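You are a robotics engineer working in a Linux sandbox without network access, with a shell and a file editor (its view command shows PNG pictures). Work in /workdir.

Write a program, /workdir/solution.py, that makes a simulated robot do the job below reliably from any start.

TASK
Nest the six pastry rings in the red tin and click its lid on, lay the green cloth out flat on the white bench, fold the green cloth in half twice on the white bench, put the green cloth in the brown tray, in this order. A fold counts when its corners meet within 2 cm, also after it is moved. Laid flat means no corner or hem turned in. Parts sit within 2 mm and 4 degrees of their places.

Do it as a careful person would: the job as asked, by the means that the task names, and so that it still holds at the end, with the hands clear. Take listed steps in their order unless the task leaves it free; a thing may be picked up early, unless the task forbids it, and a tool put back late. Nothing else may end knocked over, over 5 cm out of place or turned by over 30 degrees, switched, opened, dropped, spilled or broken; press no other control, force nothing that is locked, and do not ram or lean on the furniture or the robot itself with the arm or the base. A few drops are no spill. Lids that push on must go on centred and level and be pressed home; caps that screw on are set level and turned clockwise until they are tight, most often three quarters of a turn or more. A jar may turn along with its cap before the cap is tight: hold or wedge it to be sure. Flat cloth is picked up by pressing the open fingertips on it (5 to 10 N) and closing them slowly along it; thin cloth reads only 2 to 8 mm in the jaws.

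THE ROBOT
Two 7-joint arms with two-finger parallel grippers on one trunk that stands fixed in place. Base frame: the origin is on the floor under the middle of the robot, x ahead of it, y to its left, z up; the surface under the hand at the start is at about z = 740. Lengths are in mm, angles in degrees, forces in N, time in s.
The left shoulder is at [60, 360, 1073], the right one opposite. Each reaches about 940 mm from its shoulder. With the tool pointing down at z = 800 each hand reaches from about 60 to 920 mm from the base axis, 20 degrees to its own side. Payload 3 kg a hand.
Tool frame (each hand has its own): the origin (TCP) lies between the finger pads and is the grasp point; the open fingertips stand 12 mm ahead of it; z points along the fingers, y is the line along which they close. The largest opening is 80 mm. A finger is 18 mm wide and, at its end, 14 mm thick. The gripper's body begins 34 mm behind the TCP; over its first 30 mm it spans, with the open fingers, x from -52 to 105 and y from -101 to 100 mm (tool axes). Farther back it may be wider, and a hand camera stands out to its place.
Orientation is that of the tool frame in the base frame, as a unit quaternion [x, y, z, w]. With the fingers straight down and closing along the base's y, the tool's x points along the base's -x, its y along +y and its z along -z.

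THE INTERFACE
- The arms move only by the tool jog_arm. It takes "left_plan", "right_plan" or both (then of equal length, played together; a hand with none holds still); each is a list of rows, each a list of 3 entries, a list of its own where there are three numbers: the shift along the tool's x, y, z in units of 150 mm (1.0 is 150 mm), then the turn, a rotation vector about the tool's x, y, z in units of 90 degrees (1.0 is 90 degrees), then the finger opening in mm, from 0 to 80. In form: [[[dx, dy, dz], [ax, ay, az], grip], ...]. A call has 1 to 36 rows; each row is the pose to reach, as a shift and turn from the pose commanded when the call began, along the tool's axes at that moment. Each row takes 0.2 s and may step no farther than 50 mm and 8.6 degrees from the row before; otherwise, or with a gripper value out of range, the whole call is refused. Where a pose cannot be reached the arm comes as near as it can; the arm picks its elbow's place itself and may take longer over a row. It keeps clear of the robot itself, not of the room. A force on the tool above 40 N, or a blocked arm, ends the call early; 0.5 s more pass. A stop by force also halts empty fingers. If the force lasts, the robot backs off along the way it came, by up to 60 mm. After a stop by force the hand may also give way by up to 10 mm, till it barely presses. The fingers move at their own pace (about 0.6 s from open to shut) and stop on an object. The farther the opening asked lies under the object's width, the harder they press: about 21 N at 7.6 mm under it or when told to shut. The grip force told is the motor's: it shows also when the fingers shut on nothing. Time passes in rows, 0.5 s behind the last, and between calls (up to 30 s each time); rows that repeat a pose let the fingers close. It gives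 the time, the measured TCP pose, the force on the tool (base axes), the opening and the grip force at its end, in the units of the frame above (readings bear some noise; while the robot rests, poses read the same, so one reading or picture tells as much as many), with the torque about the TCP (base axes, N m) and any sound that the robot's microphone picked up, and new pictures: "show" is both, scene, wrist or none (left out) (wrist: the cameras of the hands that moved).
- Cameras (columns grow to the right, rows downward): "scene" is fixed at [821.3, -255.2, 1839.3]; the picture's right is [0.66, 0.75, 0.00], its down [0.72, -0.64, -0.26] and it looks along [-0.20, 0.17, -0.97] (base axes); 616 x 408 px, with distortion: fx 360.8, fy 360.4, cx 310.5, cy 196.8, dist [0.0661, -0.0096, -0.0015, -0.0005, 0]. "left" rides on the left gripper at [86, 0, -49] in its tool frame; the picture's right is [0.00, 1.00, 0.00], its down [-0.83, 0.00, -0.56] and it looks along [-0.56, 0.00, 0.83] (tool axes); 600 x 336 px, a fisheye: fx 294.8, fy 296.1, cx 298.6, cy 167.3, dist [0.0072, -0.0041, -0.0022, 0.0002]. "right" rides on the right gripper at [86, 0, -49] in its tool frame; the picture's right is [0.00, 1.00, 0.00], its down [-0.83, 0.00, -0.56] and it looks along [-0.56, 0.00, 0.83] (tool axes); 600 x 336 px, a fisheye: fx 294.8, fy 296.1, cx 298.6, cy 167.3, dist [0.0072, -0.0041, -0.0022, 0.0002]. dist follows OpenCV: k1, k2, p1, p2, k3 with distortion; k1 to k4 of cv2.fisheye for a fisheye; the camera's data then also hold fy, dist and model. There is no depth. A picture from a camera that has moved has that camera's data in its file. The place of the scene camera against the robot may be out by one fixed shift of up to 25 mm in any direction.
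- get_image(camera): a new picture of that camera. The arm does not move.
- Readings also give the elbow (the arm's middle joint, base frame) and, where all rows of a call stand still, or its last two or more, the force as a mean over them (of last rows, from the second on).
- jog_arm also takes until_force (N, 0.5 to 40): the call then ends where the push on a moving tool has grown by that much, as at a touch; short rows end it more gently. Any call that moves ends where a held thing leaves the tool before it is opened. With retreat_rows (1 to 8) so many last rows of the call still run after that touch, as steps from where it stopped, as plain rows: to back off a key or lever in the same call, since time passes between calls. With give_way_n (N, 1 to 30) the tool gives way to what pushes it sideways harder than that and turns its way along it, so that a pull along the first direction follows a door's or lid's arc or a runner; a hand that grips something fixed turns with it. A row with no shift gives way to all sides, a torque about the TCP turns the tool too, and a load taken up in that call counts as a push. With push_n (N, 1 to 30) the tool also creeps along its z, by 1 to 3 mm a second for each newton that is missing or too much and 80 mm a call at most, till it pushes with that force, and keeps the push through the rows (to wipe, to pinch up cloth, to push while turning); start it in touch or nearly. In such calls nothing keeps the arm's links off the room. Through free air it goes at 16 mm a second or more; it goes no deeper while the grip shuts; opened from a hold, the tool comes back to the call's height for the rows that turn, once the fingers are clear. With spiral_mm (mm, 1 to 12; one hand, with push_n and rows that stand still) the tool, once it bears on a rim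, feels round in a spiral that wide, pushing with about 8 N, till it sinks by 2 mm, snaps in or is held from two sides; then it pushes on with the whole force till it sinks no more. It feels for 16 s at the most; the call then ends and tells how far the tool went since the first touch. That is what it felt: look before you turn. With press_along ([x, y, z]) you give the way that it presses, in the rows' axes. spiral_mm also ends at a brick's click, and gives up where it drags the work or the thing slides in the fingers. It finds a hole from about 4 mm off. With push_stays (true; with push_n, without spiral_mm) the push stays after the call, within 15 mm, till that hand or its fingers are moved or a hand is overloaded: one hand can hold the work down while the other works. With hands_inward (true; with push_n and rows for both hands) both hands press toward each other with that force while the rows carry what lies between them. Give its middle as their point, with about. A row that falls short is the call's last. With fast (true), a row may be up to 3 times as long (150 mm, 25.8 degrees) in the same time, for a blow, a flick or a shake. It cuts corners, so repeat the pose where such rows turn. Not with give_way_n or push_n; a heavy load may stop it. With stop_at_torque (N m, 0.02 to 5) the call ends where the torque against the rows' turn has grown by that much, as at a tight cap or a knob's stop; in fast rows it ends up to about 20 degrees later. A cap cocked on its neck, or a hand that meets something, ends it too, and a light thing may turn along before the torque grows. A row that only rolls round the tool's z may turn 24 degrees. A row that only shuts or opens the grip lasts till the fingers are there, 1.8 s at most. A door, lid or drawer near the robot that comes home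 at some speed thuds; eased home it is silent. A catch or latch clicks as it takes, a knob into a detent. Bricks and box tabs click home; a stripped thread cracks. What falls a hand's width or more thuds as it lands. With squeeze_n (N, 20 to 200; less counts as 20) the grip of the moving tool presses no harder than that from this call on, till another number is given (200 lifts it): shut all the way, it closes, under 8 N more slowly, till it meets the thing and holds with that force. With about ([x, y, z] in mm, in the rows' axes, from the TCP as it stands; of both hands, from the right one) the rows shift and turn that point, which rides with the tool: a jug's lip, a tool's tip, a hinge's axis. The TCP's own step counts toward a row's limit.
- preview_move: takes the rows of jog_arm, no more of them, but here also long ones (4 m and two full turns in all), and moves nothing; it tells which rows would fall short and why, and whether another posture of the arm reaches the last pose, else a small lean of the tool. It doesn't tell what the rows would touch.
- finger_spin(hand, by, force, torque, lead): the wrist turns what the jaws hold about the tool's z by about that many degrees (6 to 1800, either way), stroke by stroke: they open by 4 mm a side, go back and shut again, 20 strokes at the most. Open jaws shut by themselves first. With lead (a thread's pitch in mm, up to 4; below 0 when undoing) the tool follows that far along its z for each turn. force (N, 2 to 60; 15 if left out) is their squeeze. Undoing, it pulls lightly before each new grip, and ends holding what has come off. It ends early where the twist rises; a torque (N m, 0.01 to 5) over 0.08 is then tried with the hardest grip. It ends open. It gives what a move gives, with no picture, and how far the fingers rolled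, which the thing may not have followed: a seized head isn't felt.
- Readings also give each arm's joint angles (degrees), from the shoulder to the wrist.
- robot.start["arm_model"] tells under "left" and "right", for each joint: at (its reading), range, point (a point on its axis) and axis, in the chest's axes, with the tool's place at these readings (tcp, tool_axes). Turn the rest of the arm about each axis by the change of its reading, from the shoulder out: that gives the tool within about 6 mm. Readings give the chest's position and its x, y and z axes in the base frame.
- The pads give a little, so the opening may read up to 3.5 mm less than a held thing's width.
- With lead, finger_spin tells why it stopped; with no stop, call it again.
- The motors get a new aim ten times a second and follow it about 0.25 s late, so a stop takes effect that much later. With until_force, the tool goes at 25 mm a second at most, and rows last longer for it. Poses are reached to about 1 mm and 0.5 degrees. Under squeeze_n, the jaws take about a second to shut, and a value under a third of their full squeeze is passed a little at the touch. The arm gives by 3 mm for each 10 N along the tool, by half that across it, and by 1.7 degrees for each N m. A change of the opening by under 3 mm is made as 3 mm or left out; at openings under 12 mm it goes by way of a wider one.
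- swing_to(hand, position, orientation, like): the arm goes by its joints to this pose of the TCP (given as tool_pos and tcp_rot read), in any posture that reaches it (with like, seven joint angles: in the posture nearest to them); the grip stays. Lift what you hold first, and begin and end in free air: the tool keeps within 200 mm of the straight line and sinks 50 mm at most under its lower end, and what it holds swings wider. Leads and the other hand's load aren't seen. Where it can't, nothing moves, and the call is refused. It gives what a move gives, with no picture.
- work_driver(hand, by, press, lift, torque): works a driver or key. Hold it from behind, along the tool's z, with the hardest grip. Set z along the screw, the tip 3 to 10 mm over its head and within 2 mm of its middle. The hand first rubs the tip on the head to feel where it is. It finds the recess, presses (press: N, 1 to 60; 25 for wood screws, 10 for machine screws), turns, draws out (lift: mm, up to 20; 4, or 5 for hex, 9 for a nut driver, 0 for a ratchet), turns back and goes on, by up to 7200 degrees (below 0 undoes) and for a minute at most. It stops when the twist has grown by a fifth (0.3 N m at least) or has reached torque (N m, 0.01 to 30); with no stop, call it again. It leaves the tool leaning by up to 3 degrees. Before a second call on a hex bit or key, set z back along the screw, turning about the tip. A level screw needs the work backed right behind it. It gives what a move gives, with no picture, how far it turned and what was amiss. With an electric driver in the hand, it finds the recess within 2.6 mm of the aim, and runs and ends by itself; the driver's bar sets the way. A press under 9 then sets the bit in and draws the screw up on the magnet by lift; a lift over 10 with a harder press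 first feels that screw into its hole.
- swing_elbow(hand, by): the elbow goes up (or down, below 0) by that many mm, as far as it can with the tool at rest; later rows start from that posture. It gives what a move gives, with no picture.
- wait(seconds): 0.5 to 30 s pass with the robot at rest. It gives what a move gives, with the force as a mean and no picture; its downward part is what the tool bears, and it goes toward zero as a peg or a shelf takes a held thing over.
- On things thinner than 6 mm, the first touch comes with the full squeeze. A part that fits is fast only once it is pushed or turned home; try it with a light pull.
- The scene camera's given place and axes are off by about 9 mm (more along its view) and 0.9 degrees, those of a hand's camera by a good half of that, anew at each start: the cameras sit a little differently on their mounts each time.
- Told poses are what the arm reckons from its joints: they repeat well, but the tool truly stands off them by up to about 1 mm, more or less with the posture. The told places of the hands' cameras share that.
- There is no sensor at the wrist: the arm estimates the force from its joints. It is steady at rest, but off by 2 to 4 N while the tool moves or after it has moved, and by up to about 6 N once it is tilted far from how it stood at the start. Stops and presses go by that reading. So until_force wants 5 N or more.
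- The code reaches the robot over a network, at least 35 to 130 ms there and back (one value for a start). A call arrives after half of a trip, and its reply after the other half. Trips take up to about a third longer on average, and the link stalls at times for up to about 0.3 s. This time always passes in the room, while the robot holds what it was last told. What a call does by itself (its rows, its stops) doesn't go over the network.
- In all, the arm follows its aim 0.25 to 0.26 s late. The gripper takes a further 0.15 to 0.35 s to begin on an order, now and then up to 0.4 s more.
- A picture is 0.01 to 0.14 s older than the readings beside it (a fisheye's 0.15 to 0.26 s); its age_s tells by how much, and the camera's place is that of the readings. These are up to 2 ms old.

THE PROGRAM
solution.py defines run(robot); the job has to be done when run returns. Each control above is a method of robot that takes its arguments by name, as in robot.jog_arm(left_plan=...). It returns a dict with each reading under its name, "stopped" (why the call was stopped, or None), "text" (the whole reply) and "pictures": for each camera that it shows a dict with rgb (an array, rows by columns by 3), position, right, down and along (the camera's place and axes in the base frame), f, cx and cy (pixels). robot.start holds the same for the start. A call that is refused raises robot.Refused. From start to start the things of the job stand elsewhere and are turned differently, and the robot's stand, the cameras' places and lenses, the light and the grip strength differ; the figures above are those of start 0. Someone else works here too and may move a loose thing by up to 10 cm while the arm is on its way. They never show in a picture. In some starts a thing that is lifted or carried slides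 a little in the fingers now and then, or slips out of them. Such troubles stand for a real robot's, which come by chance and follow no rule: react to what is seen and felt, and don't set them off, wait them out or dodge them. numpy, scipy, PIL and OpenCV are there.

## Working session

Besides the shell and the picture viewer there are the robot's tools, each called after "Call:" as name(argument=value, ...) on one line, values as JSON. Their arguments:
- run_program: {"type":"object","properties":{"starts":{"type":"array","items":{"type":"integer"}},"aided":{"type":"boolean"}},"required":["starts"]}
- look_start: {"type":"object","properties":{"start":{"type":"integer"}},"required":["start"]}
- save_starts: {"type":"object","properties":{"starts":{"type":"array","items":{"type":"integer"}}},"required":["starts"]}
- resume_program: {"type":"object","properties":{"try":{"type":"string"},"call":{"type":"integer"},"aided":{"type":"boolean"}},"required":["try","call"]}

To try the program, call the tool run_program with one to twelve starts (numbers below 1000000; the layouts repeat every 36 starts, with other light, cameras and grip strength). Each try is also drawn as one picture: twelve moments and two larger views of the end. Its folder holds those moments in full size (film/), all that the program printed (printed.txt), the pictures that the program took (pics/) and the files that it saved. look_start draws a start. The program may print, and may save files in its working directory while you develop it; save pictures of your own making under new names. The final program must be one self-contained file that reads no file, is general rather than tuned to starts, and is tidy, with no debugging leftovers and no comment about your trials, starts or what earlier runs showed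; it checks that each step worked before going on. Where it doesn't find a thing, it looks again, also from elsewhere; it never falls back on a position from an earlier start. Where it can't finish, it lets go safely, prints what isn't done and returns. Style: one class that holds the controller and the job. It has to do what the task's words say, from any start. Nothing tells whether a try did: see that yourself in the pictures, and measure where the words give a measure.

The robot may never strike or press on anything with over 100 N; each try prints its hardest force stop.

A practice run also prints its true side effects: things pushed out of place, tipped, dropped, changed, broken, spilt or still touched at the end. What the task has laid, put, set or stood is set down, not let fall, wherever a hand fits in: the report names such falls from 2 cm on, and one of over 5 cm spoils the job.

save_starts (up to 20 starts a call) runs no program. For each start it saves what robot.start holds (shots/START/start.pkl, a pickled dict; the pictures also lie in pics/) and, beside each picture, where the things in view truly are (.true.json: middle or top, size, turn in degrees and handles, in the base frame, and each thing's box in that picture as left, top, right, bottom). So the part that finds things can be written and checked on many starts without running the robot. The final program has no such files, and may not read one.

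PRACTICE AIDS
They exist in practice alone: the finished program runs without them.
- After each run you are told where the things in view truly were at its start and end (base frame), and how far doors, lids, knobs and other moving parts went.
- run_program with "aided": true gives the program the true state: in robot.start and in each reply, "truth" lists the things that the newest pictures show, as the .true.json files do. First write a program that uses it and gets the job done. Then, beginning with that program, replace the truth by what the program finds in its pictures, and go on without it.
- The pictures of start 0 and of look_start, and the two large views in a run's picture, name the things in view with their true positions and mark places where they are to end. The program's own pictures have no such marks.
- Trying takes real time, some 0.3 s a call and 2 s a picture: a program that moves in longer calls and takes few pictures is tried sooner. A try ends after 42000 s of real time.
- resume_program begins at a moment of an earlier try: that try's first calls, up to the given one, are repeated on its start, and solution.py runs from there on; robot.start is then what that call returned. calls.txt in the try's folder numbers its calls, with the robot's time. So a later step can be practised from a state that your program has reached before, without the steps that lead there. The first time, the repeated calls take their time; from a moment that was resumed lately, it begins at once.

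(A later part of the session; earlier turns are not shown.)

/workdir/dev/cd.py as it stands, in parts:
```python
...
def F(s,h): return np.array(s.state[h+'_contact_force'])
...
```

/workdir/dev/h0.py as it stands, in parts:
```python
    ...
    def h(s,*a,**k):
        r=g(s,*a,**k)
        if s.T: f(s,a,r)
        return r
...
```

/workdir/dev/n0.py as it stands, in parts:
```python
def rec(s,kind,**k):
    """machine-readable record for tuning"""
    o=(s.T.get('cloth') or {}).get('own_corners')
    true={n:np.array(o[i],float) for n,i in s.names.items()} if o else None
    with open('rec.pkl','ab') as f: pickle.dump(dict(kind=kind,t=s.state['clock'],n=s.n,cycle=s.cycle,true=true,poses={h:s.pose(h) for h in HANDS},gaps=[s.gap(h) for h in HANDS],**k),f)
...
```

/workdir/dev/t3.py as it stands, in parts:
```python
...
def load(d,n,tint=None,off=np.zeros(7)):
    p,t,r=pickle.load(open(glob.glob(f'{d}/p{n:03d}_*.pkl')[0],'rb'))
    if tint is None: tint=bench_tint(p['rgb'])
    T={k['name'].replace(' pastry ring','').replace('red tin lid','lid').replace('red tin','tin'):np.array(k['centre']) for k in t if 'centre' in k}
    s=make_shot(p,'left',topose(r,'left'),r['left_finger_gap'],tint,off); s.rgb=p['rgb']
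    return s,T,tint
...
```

```bash
cd /workdir && cat > rc.py <<'EOF'
import pickle,glob,numpy as np
np.set_printoptions(precision=0,suppress=True,linewidth=200)
def recs(run):
    out={}
    for f in sorted(glob.glob(f'/workdir/runs/{run}_*/rec.pkl')):
        with open(f,'rb') as h:
            while True:
                try: r=pickle.load(h)
                except EOFError: break
                out.setdefault((f.split('/')[-2],r['cycle']),[]).append(r)
    return out
def I(v): return str(np.round(v).astype(int).tolist()).replace(' ','')
EOF
cat > /tmp/a.py <<'EOF'
exec(open('rc.py').read())
for k,R in recs(112).items():
    R=[r for r in R if r.get('number')==0]; F=[r for r in R if r['kind']=='follow']
    if not any(r['kind']=='folded' for r in R): print(k[0][-3:],k[1],'n follow',len(F)); continue
    rel=[r for r in R if r['kind']=='released'][0]; ir=[r for r in R if r['kind']=='ironed']; h=rel['poses']
    print(k[0][-3:],k[1],'gaps',F[-1]['gaps'],'|',*[f"base-hand {(rel['true'][b]-h[x][:3])[1]:.0f} tip-hand "+' '.join(I((r['true'][t]-np.r_[h[x][:2],740])[1:]) for r in (F[-1],rel,*ir))+' |' for x,b,t in (('left','L','T'),('right','l','t'))])
EOF
python3 /tmp/a.py; grep -n "  !" runs/112_start116/log.txt | cut -c1-200 | head -20
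```

```text
110 1 n follow 1
110 2 gaps [2.9, 3.0] | base-hand 109 tip-hand [-45,10] [-32,7] [-32,7] [-36,7] | base-hand 103 tip-hand [-35,24] [-22,10] [-18,9] [-21,8] |
110 3 n follow 1
125 1 gaps [9.9, 2.7] | base-hand 105 tip-hand [-39,4] [-38,4] [-40,4] [-44,5] | base-hand 104 tip-hand [-16,19] [-22,9] [-14,5] [-20,4] |
125 2 gaps [3.8, 3.4] | base-hand 104 tip-hand [-26,16] [-22,2] [-12,3] [-15,3] | base-hand 98 tip-hand [-46,28] [-37,5] [-24,7] [-24,6] |
130 1 gaps [3.2, 4.0] | base-hand 106 tip-hand [-28,15] [-24,18] [18,21] [-6,11] | base-hand 102 tip-hand [-32,20] [-32,4] [-1,6] [-2,7] |
133 1 n follow 3
133 2 gaps [3.1, 3.1] | base-hand 102 tip-hand [-35,25] [-24,16] [-30,15] [-39,18] | base-hand 97 tip-hand [-32,18] [-25,5] [1,10] [0,6] |
134 1 gaps [2.4, 9.4] | base-hand 98 tip-hand [-43,20] [-24,21] [8,22] [-7,19] | base-hand 102 tip-hand [-41,4] [-40,6] [-30,19] [-37,10] |
134 2 gaps [2.4, 2.8] | base-hand 95 tip-hand [-42,26] [-17,26] [17,26] [12,24] | base-hand 106 tip-hand [-33,28] [-19,13] [-6,12] [3,10] |
134 3 gaps [3.8, 2.8] | base-hand 105 tip-hand [-25,33] [-32,26] [57,26] [65,4] | base-hand 88 tip-hand [-34,32] [-3,30] [18,30] [4,22] |
136 1 gaps [2.5, 2.9] | base-hand 100 tip-hand [-41,15] [-26,21] [6,26] [-2,21] | base-hand 104 tip-hand [-26,15] [-32,16] [9,23] [22,15] |
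136 2 gaps [2.9, 3.0] | base-hand 101 tip-hand [-27,22] [-12,14] [13,11] [9,16] | base-hand 96 tip-hand [-40,9] [-34,5] [-3,4] [25,9] |
138 1 gaps [2.7, 3.8] | base-hand 105 tip-hand [-30,16] [-20,8] [-27,8] [-30,9] | base-hand 110 tip-hand [-28,39] [-28,18] [18,16] [14,10] |
138 2 gaps [9.4, 3.8] | base-hand 91 tip-hand [-27,2] [-25,3] [8,6] [10,5] | base-hand 102 tip-hand [-45,17] [-37,5] [-5,6] [-8,7] |
138 3 gaps [10.6, 4.0] | base-hand 91 tip-hand [-30,7] [-28,3] [-22,5] [-27,4] | base-hand 110 tip-hand [-48,20] [-41,6] [-11,6] [-11,6] |
139 1 gaps [2.7, 2.7] | base-hand 93 tip-hand [-36,15] [-14,7] [-17,9] [-19,8] | base-hand 107 tip-hand [-47,16] [-33,6] [-35,6] [-37,6] |
139 2 gaps [2.7, 2.4] | base-hand 104 tip-hand [-38,6] [-33,9] [-42,11] [-46,9] | base-hand 103 tip-hand [-26,6] [-20,4] [4,5] [2,5] |
141 1 gaps [2.8, 2.8] | base-hand 107 tip-hand [-44,16] [-29,16] [0,25] [-11,19] | base-hand 105 tip-hand [-42,13] [-29,11] [-32,11] [-35,10] |
141 2 gaps [2.7, 8.3] | base-hand 98 tip-hand [-34,13] [-12,20] [-18,20] [-22,21] | base-hand 104 tip-hand [-40,35] [-28,22] [-23,17] [-27,12] |
143 1 n follow 1
143 2 gaps [3.5, 3.1] | base-hand 102 tip-hand [-27,23] [-32,8] [-17,10] [-20,4] | base-hand 107 tip-hand [-49,26] [-20,18] [14,21] [7,20] |
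7:[256s p42]   ! heard: snap
44:[421s p52]   ! stopped in row 7 (left hand): the force on the tool passed its limit at 197 N (the readings are from after the stop); the commanded pose is now the measured one
45:[422s p52]   ! stopped in row 3 (left hand): the force on the tool passed its limit at 167 N (the readings are from after the stop); the commanded pose is now the measured one
61:[474s p54]   ! stopped in row 7 (right hand): the force on the tool passed its limit at 40 N (the readings are from after the stop); the commanded pose is now the measured one
70:[518s p55]   ! stopped in row 7 (right hand): the force on the tool passed its limit at 245 N (the readings are from after the stop); the commanded pose is now the measured one
71:[521s p55]   ! stopped in row 3 (left hand): the force on the tool passed its limit at 102 N (the readings are from after the stop); the commanded pose is now the measured one
74:[522s p55]   ! stopped in row 3 (right hand): the force on the tool passed its limit at 76 N (the readings are from after the stop); the commanded pose is now the measured one
102:[642s p60]   ! stopped in row 8 (right hand): the force on the tool passed its limit at 228 N (the readings are from after the stop); the commanded pose is now the measured one
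103:[643s p60]   ! stopped in row 1 (right hand): the force on the tool passed its limit at 74 N (the readings are from after the stop); the commanded pose is now the measured one
111:[666s p61]   ! stopped in row 9 (right hand): the held thing left the tool; the commanded pose is now the measured one
131:[751s p64]   ! stopped in row 7 (left hand): the force on the tool passed its limit at 677 N (the readings are from after the stop); the commanded pose is now the measured one
132:[752s p64]   ! stopped in row 4 (left hand): the force on the tool passed its limit at 101 N (the readings are from after the stop); the commanded pose is now the measured one
160:[858s p68]   ! stopped in row 7 (right hand): the force on the tool passed its limit at 445 N (the readings are from after the stop); the commanded pose is now the measured one
161:[859s p68]   ! stopped in row 1 (left hand): the force on the tool passed its limit at 229 N (the readings are from after the stop); the commanded pose is now the measured one
164:[860s p68]   ! stopped in row 2 (right hand): the force on the tool passed its limit at 88 N (the readings are from after the stop); the commanded pose is now the measured one
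193:[982s p73]   ! stopped in row 7 (left hand): the force on the tool passed its limit at 218 N (the readings are from after the stop); the commanded pose is now the measured one
194:[982s p73]   ! stopped in row 1 (left hand): the force on the tool passed its limit at 40 N (the readings are from after the stop); the commanded pose is now the measured one
197:[983s p73]   ! stopped in row 1 (left hand): the force on the tool passed its limit at 101 N (the readings are from after the stop); the commanded pose is now the measured one
226:[1097s p78]   ! stopped in row 8 (left hand): the force on the tool passed its limit at 211 N (the readings are from after the stop); the commanded pose is now the measured one
227:[1098s p78]   ! stopped in row 2 (left hand): the force on the tool passed its limit at 184 N (the readings are from after the stop); the commanded pose is now the measured one
```

```bash
cd /workdir && sed -n 28,48p runs/112_start116/log.txt | cut -c1-190; awk '$1>=222 && $1<=236' runs/112_start116/calls.txt | cut -c1-220 | head -30; ls runs/112_start116 | grep -v "pkl\|jpg"; for s in 125 130 133 139 143 110; do grep -B2 "passed its limit" runs/112_start$s/log.txt | cut -c1-170; done
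```

```text
[332s p50] touch left z 756.3 Fz 2
[336s p50] pinch left [521.8 -25.3 755.8 -37.3  -0.4   0.1] Fz 6 gap 3.2
[351s p50] trail left 602 gap 3.2
[354s p51] cloth_outline area 74 (467,52 a65 b12) (524,45 a159 b0) (663,65 a88 b4) (648,483 a92 b1) (495,483 a94 b2)
      mid [568.1 268.8] ax 89 L [439.8 417.8] B [198.8 153. ] rough 8 blunt 8
      own [[563,437,741],[596,444,890],[664,66,741],[525,41,758]] nn 153 all 430 open 0.36 top 934
[363s p51] touch right z 755.3 Fz 2
[367s p51] pinch right [639.4  89.5 754.9 136.3  -0.1  -0.3] Fz 7 gap 2.6
[374s p51] stretch 406 gaps 3.2 2.6 F [-1.2 -0.7  0.4] [-0.6 -0.6  0.6]
[390s p51] trail right 602 gap 2.6
[394s p52] cloth_outline area 59 (532,-403 a99 b2) (620,-405 a93 b2) (661,-10 a124 b2) (557,133 a61 b5)
      mid [ 571.8 -137.8] ax 85 L [525.5 531.2] B [151.3 147.8] rough 71 blunt 86
      own [[568,127,741],[593,-43,741],[569,-404,934],[633,-248,741]] nn 256 all 565 open 0.3 top 934
[402s p52] touch left z 753.8 Fz 2
[412s p52] pinch left [558.1  98.6 754.8 -91.   -0.2   0.4] Fz 7 gap 4.9
[419s p52] stretch 565 gaps 2.6 2.6 F [-1.8 -2.6  0.7] [ 0.   1.6 -0.8]
[421s p52]   ! stopped in row 7 (left hand): the force on the tool passed its limit at 197 N (the readings are from after the stop); the commanded pose is now the measured one
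[422s p52]   ! stopped in row 3 (left hand): the force on the tool passed its limit at 167 N (the readings are from after the stop); the commanded pose is now the measured one
[422s p52] lay FAILED the hands were held up
[422s p52] lay_by_diagonal FAILED the hands were held up
[428s p52] put_down 
222 336.9 s jog_arm
223 338.5 s jog_arm
224 339.7 s jog_arm
225 342.2 s jog_arm
226 346.6 s jog_arm
227 350.6 s jog_arm
228 354.1 s jog_arm
229 354.2 s get_image
230 358.4 s jog_arm
231 359.8 s jog_arm
232 361.2 s jog_arm
233 363.3 s jog_arm
234 367.3 s jog_arm
235 370.3 s jog_arm
236 374.0 s jog_arm
calls.txt
film
film.png
log.txt
pics
printed.txt
solution.py
[1859s p183] stretch 519 gaps 2.5 2.1 F [-1.  -4.8 -0.9] [ 0.9  1.9 -0.2]
[1867s p183] lay gaps 2.5 2.1 [450.3 318.6 762.8 -90.4   0.    0. ] [ 451.4 -202.3  760.    90.    -0.2   -0.5]
[1877s p183]   ! stopped in row 3 (right hand): the force on the tool passed its limit at 40 N (the readings are from after the stop); the commanded pose is now the measu
[946s p76] choose_edge none
[954s p76] touch left z 754.1 Fz -2
[955s p76]   ! stopped in row 4 (left hand): the force on the tool passed its limit at 63 N (the readings are from after the stop); the commanded pose is now the measured
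[1170s p125]   ! hardest press of base, trunk or arm so far: 41 N
[1170s p125]   ! hardest press of base, trunk or arm so far: 41 N
[1170s p125]   ! stopped in row 3 (left hand): the force on the tool passed its limit at 45 N (the readings are from after the stop); the commanded pose is now the measur
[1192s p109] stretch 564 gaps 3.1 2.7 F [ 1.1 -1.6 -0.8] [-0.8  3.7  2.2]
[1200s p109] lay gaps 3.1 2.7 [449.7 339.9 762.5 -90.2  -0.   -0.2] [ 451.  -223.3  762.1   90.3   -0.2   -0.2]
[1204s p109]   ! stopped in row 1 (left hand): the force on the tool passed its limit at 40 N (the readings are from after the stop); the commanded pose is now the measur
[1471s p137] stretch 500 gaps 7.4 2.3 F [ 1.1 -1.9 -2.3] [-0.5  2.1 -0.9]
[1479s p137] lay gaps 4.3 2.3 [493.1 310.5 761.5 -90.3   0.2   0.1] [ 493.6 -192.   760.7   90.    -0.1   -0.4]
[1483s p137]   ! stopped in row 3 (left hand): the force on the tool passed its limit at 40 N (the readings are from after the stop); the commanded pose is now the measur
[474s p63] pinch left [ 735.2  112.7  754.2 -167.3    0.1    0.1] Fz 8 gap 2.4
[480s p63] touch right z 754.2 Fz 1
[484s p63]   ! stopped in row 10 (right hand): the force on the tool passed its limit at 70 N (the readings are from after the stop); the commanded pose is now the measur
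```

```bash
cd /workdir && cut -c1-190 runs/112_start122/log.txt | head -30; cat src/40_rings.py | sed -n 150,437p
```

```text
[79s p15]   ! stopped in row 15 (left hand): the held thing left the tool; the commanded pose is now the measured one
[79s p15] nest_ring FAILED the teal ring slipped
[91s p19] nest_ring teal 
[111s p21] nest_ring FAILED the pink ring did not go into its seat
[136s p26] find_again pink 
[149s p28] nest_ring FAILED the pink ring did not go into its seat
[174s p33] find_again pink 
[190s p35] nest_ring FAILED the pink ring did not go into its seat
[215s p40] find_again pink 
[230s p42] nest_ring FAILED the pink ring did not go into its seat
[255s p47] find_again pink 
[273s p50] nest_ring FAILED the pink ring did not go into its seat
[300s p55] find_again pink 
[315s p57] nest_ring FAILED the pink ring did not go into its seat
[328s p59] MARK end [[-77,79,2],[0,0,1],[-28,-102,21],[-156,-151,1]] at [692. -61.] nn 139 all 243 top 73
[328s p60] END real 530

    def seat(self, name):
        return self.places["tin"] + UP * (LID_SEAT if name == "lid" else TIN_FLOOR)

    def plan_transfer(self, name):
        """The hand and grasp for a thing, and where it goes: onto the tin or, failing that, nearer."""
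        for target, hands in ((self.seat(name), [self.tin_hand()]), (self.free_spot(name), HANDS)):
            plans = []
            for hand in hands:
                for tilt in TILTS:
                    pick, place = (self.best_grasp(hand, name, foot, tilt) for foot in (self.places[name], target))
                    plans.append(SimpleNamespace(cost=pick[0] + place[0], hand=hand, pick=pick[1],
                                                 place=place[1], final=target[2] > BENCH_Z))
            plan = min(plans, key=lambda plan: plan.cost)
            if np.isfinite(plan.cost):
                return plan
        raise Failed(f"no hand can grasp the {label(name)}")

    def tin_hand(self):
        """The left hand if it can work at the tin, else the right."""
        able = any(self.best_grasp(LEFT, "lid", self.seat("lid"), tilt)[1] is not None for tilt in TILTS)
        return LEFT if able else RIGHT

    def free_spot(self, name):
        """A place in easy reach of both hands that is as far from the things as can be."""
        things = np.vstack([self.obstacles((name,))[:, :2], self.pile])
        middle = np.mean([foot[:2] for foot in self.places.values()], axis=0)
        spots = [middle + [dx, dy] for dx in range(-100, 101, 20) for dy in range(-160, 121, 20)]

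        def merit(xy):
            reaches = [np.linalg.norm(xy - self.shoulder[hand][:2]) for hand in HANDS]
            return (min(np.linalg.norm(things - xy, axis=1).min(), 120) - abs(reaches[0] - 540) / 5
                    - max(0, reaches[1] - 760) / 3)

        return np.r_[max(spots, key=merit), BENCH_Z]

    # ------------------------------------------------------------ moving the rings and the lid

    def pick_up(self, name):
        """Takes a ring or the lid; gives the plan for it."""
        for _ in range(5):
            plan = self.plan_transfer(name)
            hand, pick = plan.hand, plan.pick
            self.park(OTHER[hand])
            self.grip[hand] = min(width(name) + 12, 80.0)
            shot = self.look_from(hand, self.close_view(hand, pick), z=840)
            off = self.locate(shot, name)
            if off is None:
                self.find_again(name)
            elif not self.notice_moves(shot, name) and off < 8:
                break
        else:
            raise Failed(f"the {label(name)} is not where it was seen")
        pick[:2] = self.places[name][:2]
        self.go(hand, shifted(pick, 45 * UP), shifted(pick, 22 * UP), speed=150)
        self.grasp(hand, name, pick, self.places[name])
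        return plan

    def grasp(self, hand, name, pose, foot):
        """Goes down to a pose and grips the thing whose foot is there."""
        if self.go(hand, shifted(pose, -self.off_centre[hand] * tool_axes(pose)[:, 1]), until_force=8):
            self.fingers([hand], 0)
        if self.grip[hand] or abs(self.gap(hand) - width(name) + 0.5) > 3.5:
            self.release(hand)
            raise Failed(f"the grasp of the {label(name)} missed")
        pose = self.pose(hand)
        self.load[hand] = name
        self.hold = (foot - pose[:3]) @ tool_axes(pose)
        self.hold[1] = self.off_centre[hand]

    def carry(self, hand, goal):
        """Carries the held thing to a pose, no higher than the things on the way call for."""
        name, start = self.load[hand], self.pose(hand)
        route = self.route(hand, start, goal, goal[2])
        track = np.array([a[:2] + (b[:2] - a[:2]) * t for a, b in zip(route, route[1:])
                          for t in np.linspace(0, 1, 25)])
        things = np.vstack([self.obstacles((name,)),
                            np.c_[self.pile, np.tile([0, BENCH_Z + 70], (len(self.pile), 1))]])
        distance = np.linalg.norm(track[:, None] - things[:, :2], axis=2).min(axis=0) - things[:, 2]
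        top = things[distance < ROUND[name][1] + 15, 3].max(initial=BENCH_Z + 34)
        z = top + 9 + hold_height(name)
        if start[2] < z - 3:
            self.go(hand, raised(start, z), speed=120, dwell=1)
        if not self.state["stopped"]:
            self.travel(hand, goal, z, speed=170, dwell=3)
        if abs(self.gap(hand) - width(name) + 0.5) > 4 or self.state["stopped"]:
            raise Failed(f"the {label(name)} slipped")

    def held(self, shot, name):
        """The fit of the thing in the fingers: as it was taken, unless it is clearly seen to have slid."""
        axes = tool_axes(shot.pose)
        foot = shot.pose[:3] + axes @ self.hold
        fit = fit_round(shot, name, foot, reaches=(8, 4, 2))
        slid = max((fit_round(shot, name, foot - UP * sunk, np.eye(3), hinges=[axes[:, 1]], reaches=(14, 6, 2))
                    for sunk in (0, 6)), key=lambda fit: fit.match)
        if fit.match < np.clip(slid.match - 0.12, 0.55, 0.75) or np.linalg.norm(fit.foot - foot) > 3:
            return slid
        aside = (fit.foot - foot) @ axes[:, 1]
        self.off_centre[shot.hand] = self.hold[1] + 0.7 * aside
        fit.foot += (foot + aside * axes[:, 1] - fit.foot) / 2
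        return fit

    def aim(self, hand, place):
        """Brings the held thing over the tin; gives the pose at which it would sit in its seat."""
        name = self.load[hand]
        for _ in range(5):
            place[:2] = self.places["tin"][:2]
            self.carry(hand, self.close_view(hand, place))
            shot = self.shoot(hand)
            fit = self.held(shot, name)
            if fit.match < 0.55 or fit.axis[2] < np.cos(np.radians(4.5)):
                raise Failed(f"the {label(name)} has shifted in the fingers")
            hide_round(shot, name, fit.foot, fit.axis)
            off = self.locate(shot, "tin")
            if off is None:
                raise Failed("the tin is not where it was seen")
            if off < 4:
                return np.r_[self.seat(name) + shot.pose[:3] - fit.foot, shot.pose[3:]]
        raise Failed(f"the {label(name)} could not be brought over the tin")

    def release(self, hand):
        self.fingers([hand], max(self.gap(hand) + (0 if self.grip[hand] else 11), 11))
        self.load[hand] = None
        self.go(hand, shifted(self.pose(hand), 40 * UP), speed=150)

    def set_down(self, hand, pose):
        """Sets the held thing on the bench."""
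        name = self.load[hand]
        self.carry(hand, shifted(pose, 45 * UP))
        self.go(hand, shifted(pose, -6 * UP), until_force=6)
        self.places[name] = np.r_[pose[:2], BENCH_Z]
        self.release(hand)

    def lower_into_seat(self, hand, seated):
        """Lowers the held thing from clear above the rings; tells whether it went all the way."""
        lid = self.load[hand] == "lid"
        above = shifted(seated, (30 if lid else 36) * UP)
        self.go(hand, raised(above, max(above[2], self.pose(hand)[2] - 5)), speed=150)
        self.settle(hand, above)
        if self.go(hand, shifted(seated, (14 if lid else 5) * UP), until_force=6):
            self.settle(hand, shifted(seated, (14 if lid else 5) * UP))
            self.go(hand, shifted(seated, -4 * UP), until_force=6)
        return self.pose(hand)[2] < seated[2] + (7 if lid else 3.5)

    def bring_to_tin(self, name):
        """Picks a thing up and lowers it into its seat; gives the hand, which still holds it."""
        plan = self.pick_up(name)
        if not plan.final:
            self.set_down(plan.hand, plan.place)
            plan = self.pick_up(name)
        if not (plan.final and self.lower_into_seat(plan.hand, self.aim(plan.hand, plan.place))):
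            raise Failed(f"the {label(name)} did not go into its seat")
        return plan.hand

    def offset_in_tin(self, name):
        """How far a ring stands from the middle of the tin, or None if it is not seen there."""
        shots, offsets = self.look_at_tin(), []
        for shot in shots:
            tin = fit_round(shot, "tin", self.places["tin"]).foot + TIN_FLOOR * UP
            fit = max((fit_round(shot, name, tin, reaches=reaches)
                       for reaches in ((3, 2), (8, 3, 2), (30, 8, 3, 2))), key=lambda fit: fit.match)
            if fit.match >= 0.45:
                offsets.append(fit.foot - tin)
        if len(offsets) < 2:
            return np.zeros(3) if offsets else None
        offset, bias = cross_bearings(shots, offsets, self.places["tin"])
        return offset if abs(bias) < 4 else None

    def centre_ring(self, name):
        """Shifts the outermost ring to the middle of the tin if need be; tells whether it is seen in the tin."""
        for _ in range(4):
            offset = self.offset_in_tin(name)
            if offset is None or np.linalg.norm(offset) < 0.9:
                break
            hand, foot = self.tin_hand(), self.seat(name) + offset
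            grasp = min((self.best_grasp(hand, name, foot, tilt) for tilt in TILTS), key=lambda option: option[0])[1]
            self.grip[hand] = min(width(name) + 12, 80.0)
            self.travel(hand, shifted(grasp, 22 * UP), z=0)
            self.grasp(hand, name, shifted(grasp, UP), foot)
            pose = self.pose(hand)
            grasp = shifted(pose, (self.seat(name) - pose[:3] - tool_axes(pose) @ self.hold) * [1, 1, 0])
            self.settle(hand, shifted(grasp, 2.5 * UP))
            self.go(hand, shifted(grasp, -3 * UP), until_force=6)
            self.release(hand)
        return offset is not None

    def nest_ring(self, name):
        if name not in self.nested:
            self.release(self.bring_to_tin(name))
            self.nested.append(name)
        if not self.centre_ring(name):
            self.nested.remove(name)
            raise Failed(f"the {label(name)} is not seen in the tin")

    def close_tin(self, name):
        self.snapped = False
        hand = self.bring_to_tin(name)
        for force in (20, 27, 30, 30):
            if not self.snapped:
                self.fingers([hand], *[0] * 8, push_n=force, press_along=(-UP @ tool_axes(self.pose(hand))).tolist())
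        if not self.snapped:
            raise Failed("the lid did not click")
        self.release(hand)
        self.nested.append(name)

    # ------------------------------------------------------------ mishaps with the rings and the lid

    def put_aside(self, hand):
        """Frees a hand: what it holds is set down on a free spot."""
        name = self.load[hand]
        if name is not None and name not in self.nested and self.gap(hand) > width(name) - 5:
            pose = self.pose(hand)
            spot = self.free_spot(name)
            yaw = pose[3] + self.bearing(hand, spot) - self.bearing(hand, pose)
            try:
                self.set_down(hand, pose_at(spot, BENCH_Z + hold_height(name), yaw, *pose[4:]))
            except Failed:
                pass
        if self.load[hand] is not None:
            if name not in self.nested:
                self.places[name] = np.r_[self.pose(hand)[:2], BENCH_Z]
            self.release(hand)

    def find_again(self, name):
        """Finds a thing that was dropped or moved; stands it up if it has fallen on its side."""
        hand = self.tin_hand()
        self.park(OTHER[hand])
        for height, yaw in ((260, 0), (200, -80), (360, 60)):
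            xy = self.places[name][:2]
            shot = self.look_from(hand, self.view_pose(hand, xy, height, self.bearing(hand, xy) + SIDE[hand] * yaw))
            self.notice_moves(shot, name)
            fits = [fit for fit in detect_round(shot, name) if fit.match > 0.65 and (
                name != "tin" or "lid" in self.nested or np.linalg.norm(fit.foot - self.places["lid"]) > 45)]
            lying = detect_lying(shot, name) if name in RINGS else None
            if lying is not None and not (fits and fits[0].match > lying.match):
                return self.stand_up(hand, name, lying)
            if fits:
                self.places[name] = fits[0].foot
                return None
        return self.survey([name])

    def stand_up(self, hand, name, fit):
        """Takes a ring that lies on its side and tips it onto its end."""
        radius, middle = ROUND[name][1], fit.foot + 15 * fit.axis
        yaw = self.bearing(hand, middle) + wrap(heading(fit.axis) - self.bearing(hand, middle), 180)
        self.grip[hand] = min(width(name) + 12, 80.0)
        shot = self.look_from(hand, pose_at(middle, middle[2] + 75, yaw))
        fit = detect_lying(shot, name)
        if fit is None:
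            raise Failed(f"the {label(name)} has rolled away")
        middle = fit.foot + 15 * fit.axis
        self.places[name] = np.r_[middle[:2], BENCH_Z]
        pick = max((pose_at(middle + along * fit.axis, max(middle[2], BENCH_Z + 16),
                            yaw + wrap(heading(fit.axis) - yaw, 180), -12) for along in (0, 6, -6, 12, -12, 17, -17)),
                   key=lambda pose: min(self.clearance(pose, self.grip[hand], (name,)), 2))
        self.go(hand, shifted(pick, 60 * UP), shifted(pick, (radius + 16) * UP), speed=150)
        self.grasp(hand, name, pick, middle)
        spot = self.free_spot(name)
        place = pose_at(spot, BENCH_Z + 18 + radius / 2, self.bearing(hand, spot), 47)
        self.carry(hand, shifted(place, 50 * UP))
        self.go(hand, shifted(place, -8 * UP), until_force=6)
        self.places[name] = spot
        self.release(hand)

    def take_stock(self, name):
        """After a mishap with a thing: sees to the rings in the tin, and finds the thing."""
        if name in RINGS and name not in self.nested and self.offset_in_tin(name) is not None:
            self.nested.append(name)
        if name not in self.nested:
            if self.nested:
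                self.centre_ring(self.nested[-1])
            self.find_again(name)

    def fill_tin(self):
        self.calibrate(self.survey(list(ROUND)))
        self.look_at_tin()
        for name in (*RINGS, "lid"):
            for attempt in range(6):
                try:
                    if attempt:
                        self.take_stock(name)
                    (self.close_tin if name == "lid" else self.nest_ring)(name)
                    break
                except Failed:
                    for hand in HANDS:
                        self.put_aside(hand)
                    if attempt == 5:
                        raise
```

```bash
cd /workdir; ls; wc -l src/*.py dev/*.py | tail -60; cat build.sh
```

```text
__pycache__
build.sh
cv.py
dev
dump.py
fl.py
fr.py
fv.py
gv.py
hv.py
kv.py
mb.py
mc.py
mm.py
mont.py
mv.py
mz.py
mz2.py
pics
pk.py
rc.py
runs
shots
sl.py
solution.py
sq.py
src
start0
tl.sh
view
     8 dev/c4.py
    19 dev/c5.py
     6 dev/c6.py
    12 dev/c7.py
    99 dev/cd.py
    33 dev/chain.py
    14 dev/cl.py
    19 dev/crease.py
    45 dev/dev.py
    23 dev/e1.py
    28 dev/e2.py
    13 dev/e3.py
    10 dev/e4.py
     8 dev/ed.py
    45 dev/f1.py
    59 dev/g0.py
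     5 dev/g1.py
    30 dev/g2.py
    33 dev/g3.py
    32 dev/g4.py
     2 dev/g5.py
    44 dev/h0.py
    16 dev/h1.py
    17 dev/h2.py
    33 dev/k0.py
     2 dev/k1.py
    29 dev/kin.py
    28 dev/m0.py
     5 dev/m1.py
    31 dev/mock.py
    40 dev/n0.py
    12 dev/n1.py
    16 dev/off.py
    15 dev/p1.py
    28 dev/p2.py
     2 dev/r4.py
    16 dev/s1.py
    12 dev/t1.py
    25 dev/t10.py
    15 dev/t11.py
    26 dev/t12.py
    29 dev/t2.py
    39 dev/t3.py
    22 dev/t4.py
    16 dev/t5.py
    25 dev/t6.py
    20 dev/t7.py
    11 dev/t8.py
    23 dev/t9.py
    33 dev/y0.py
    24 dev/y1.py
     8 dev/y2.py
     8 dev/y3.py
    17 dev/y4.py
    50 dev/z0.py
     9 dev/z1.py
    10 dev/z2.py
    20 dev/z3.py
    27 dev/z4.py
  3690 total
#!/bin/bash
cd /workdir
if [ -n "$1" ]; then cat src/[1-8]*.py dev/dev.py "$@" > solution.py; else cat src/*.py > solution.py; fi
python3 -m py_compile solution.py && date
```

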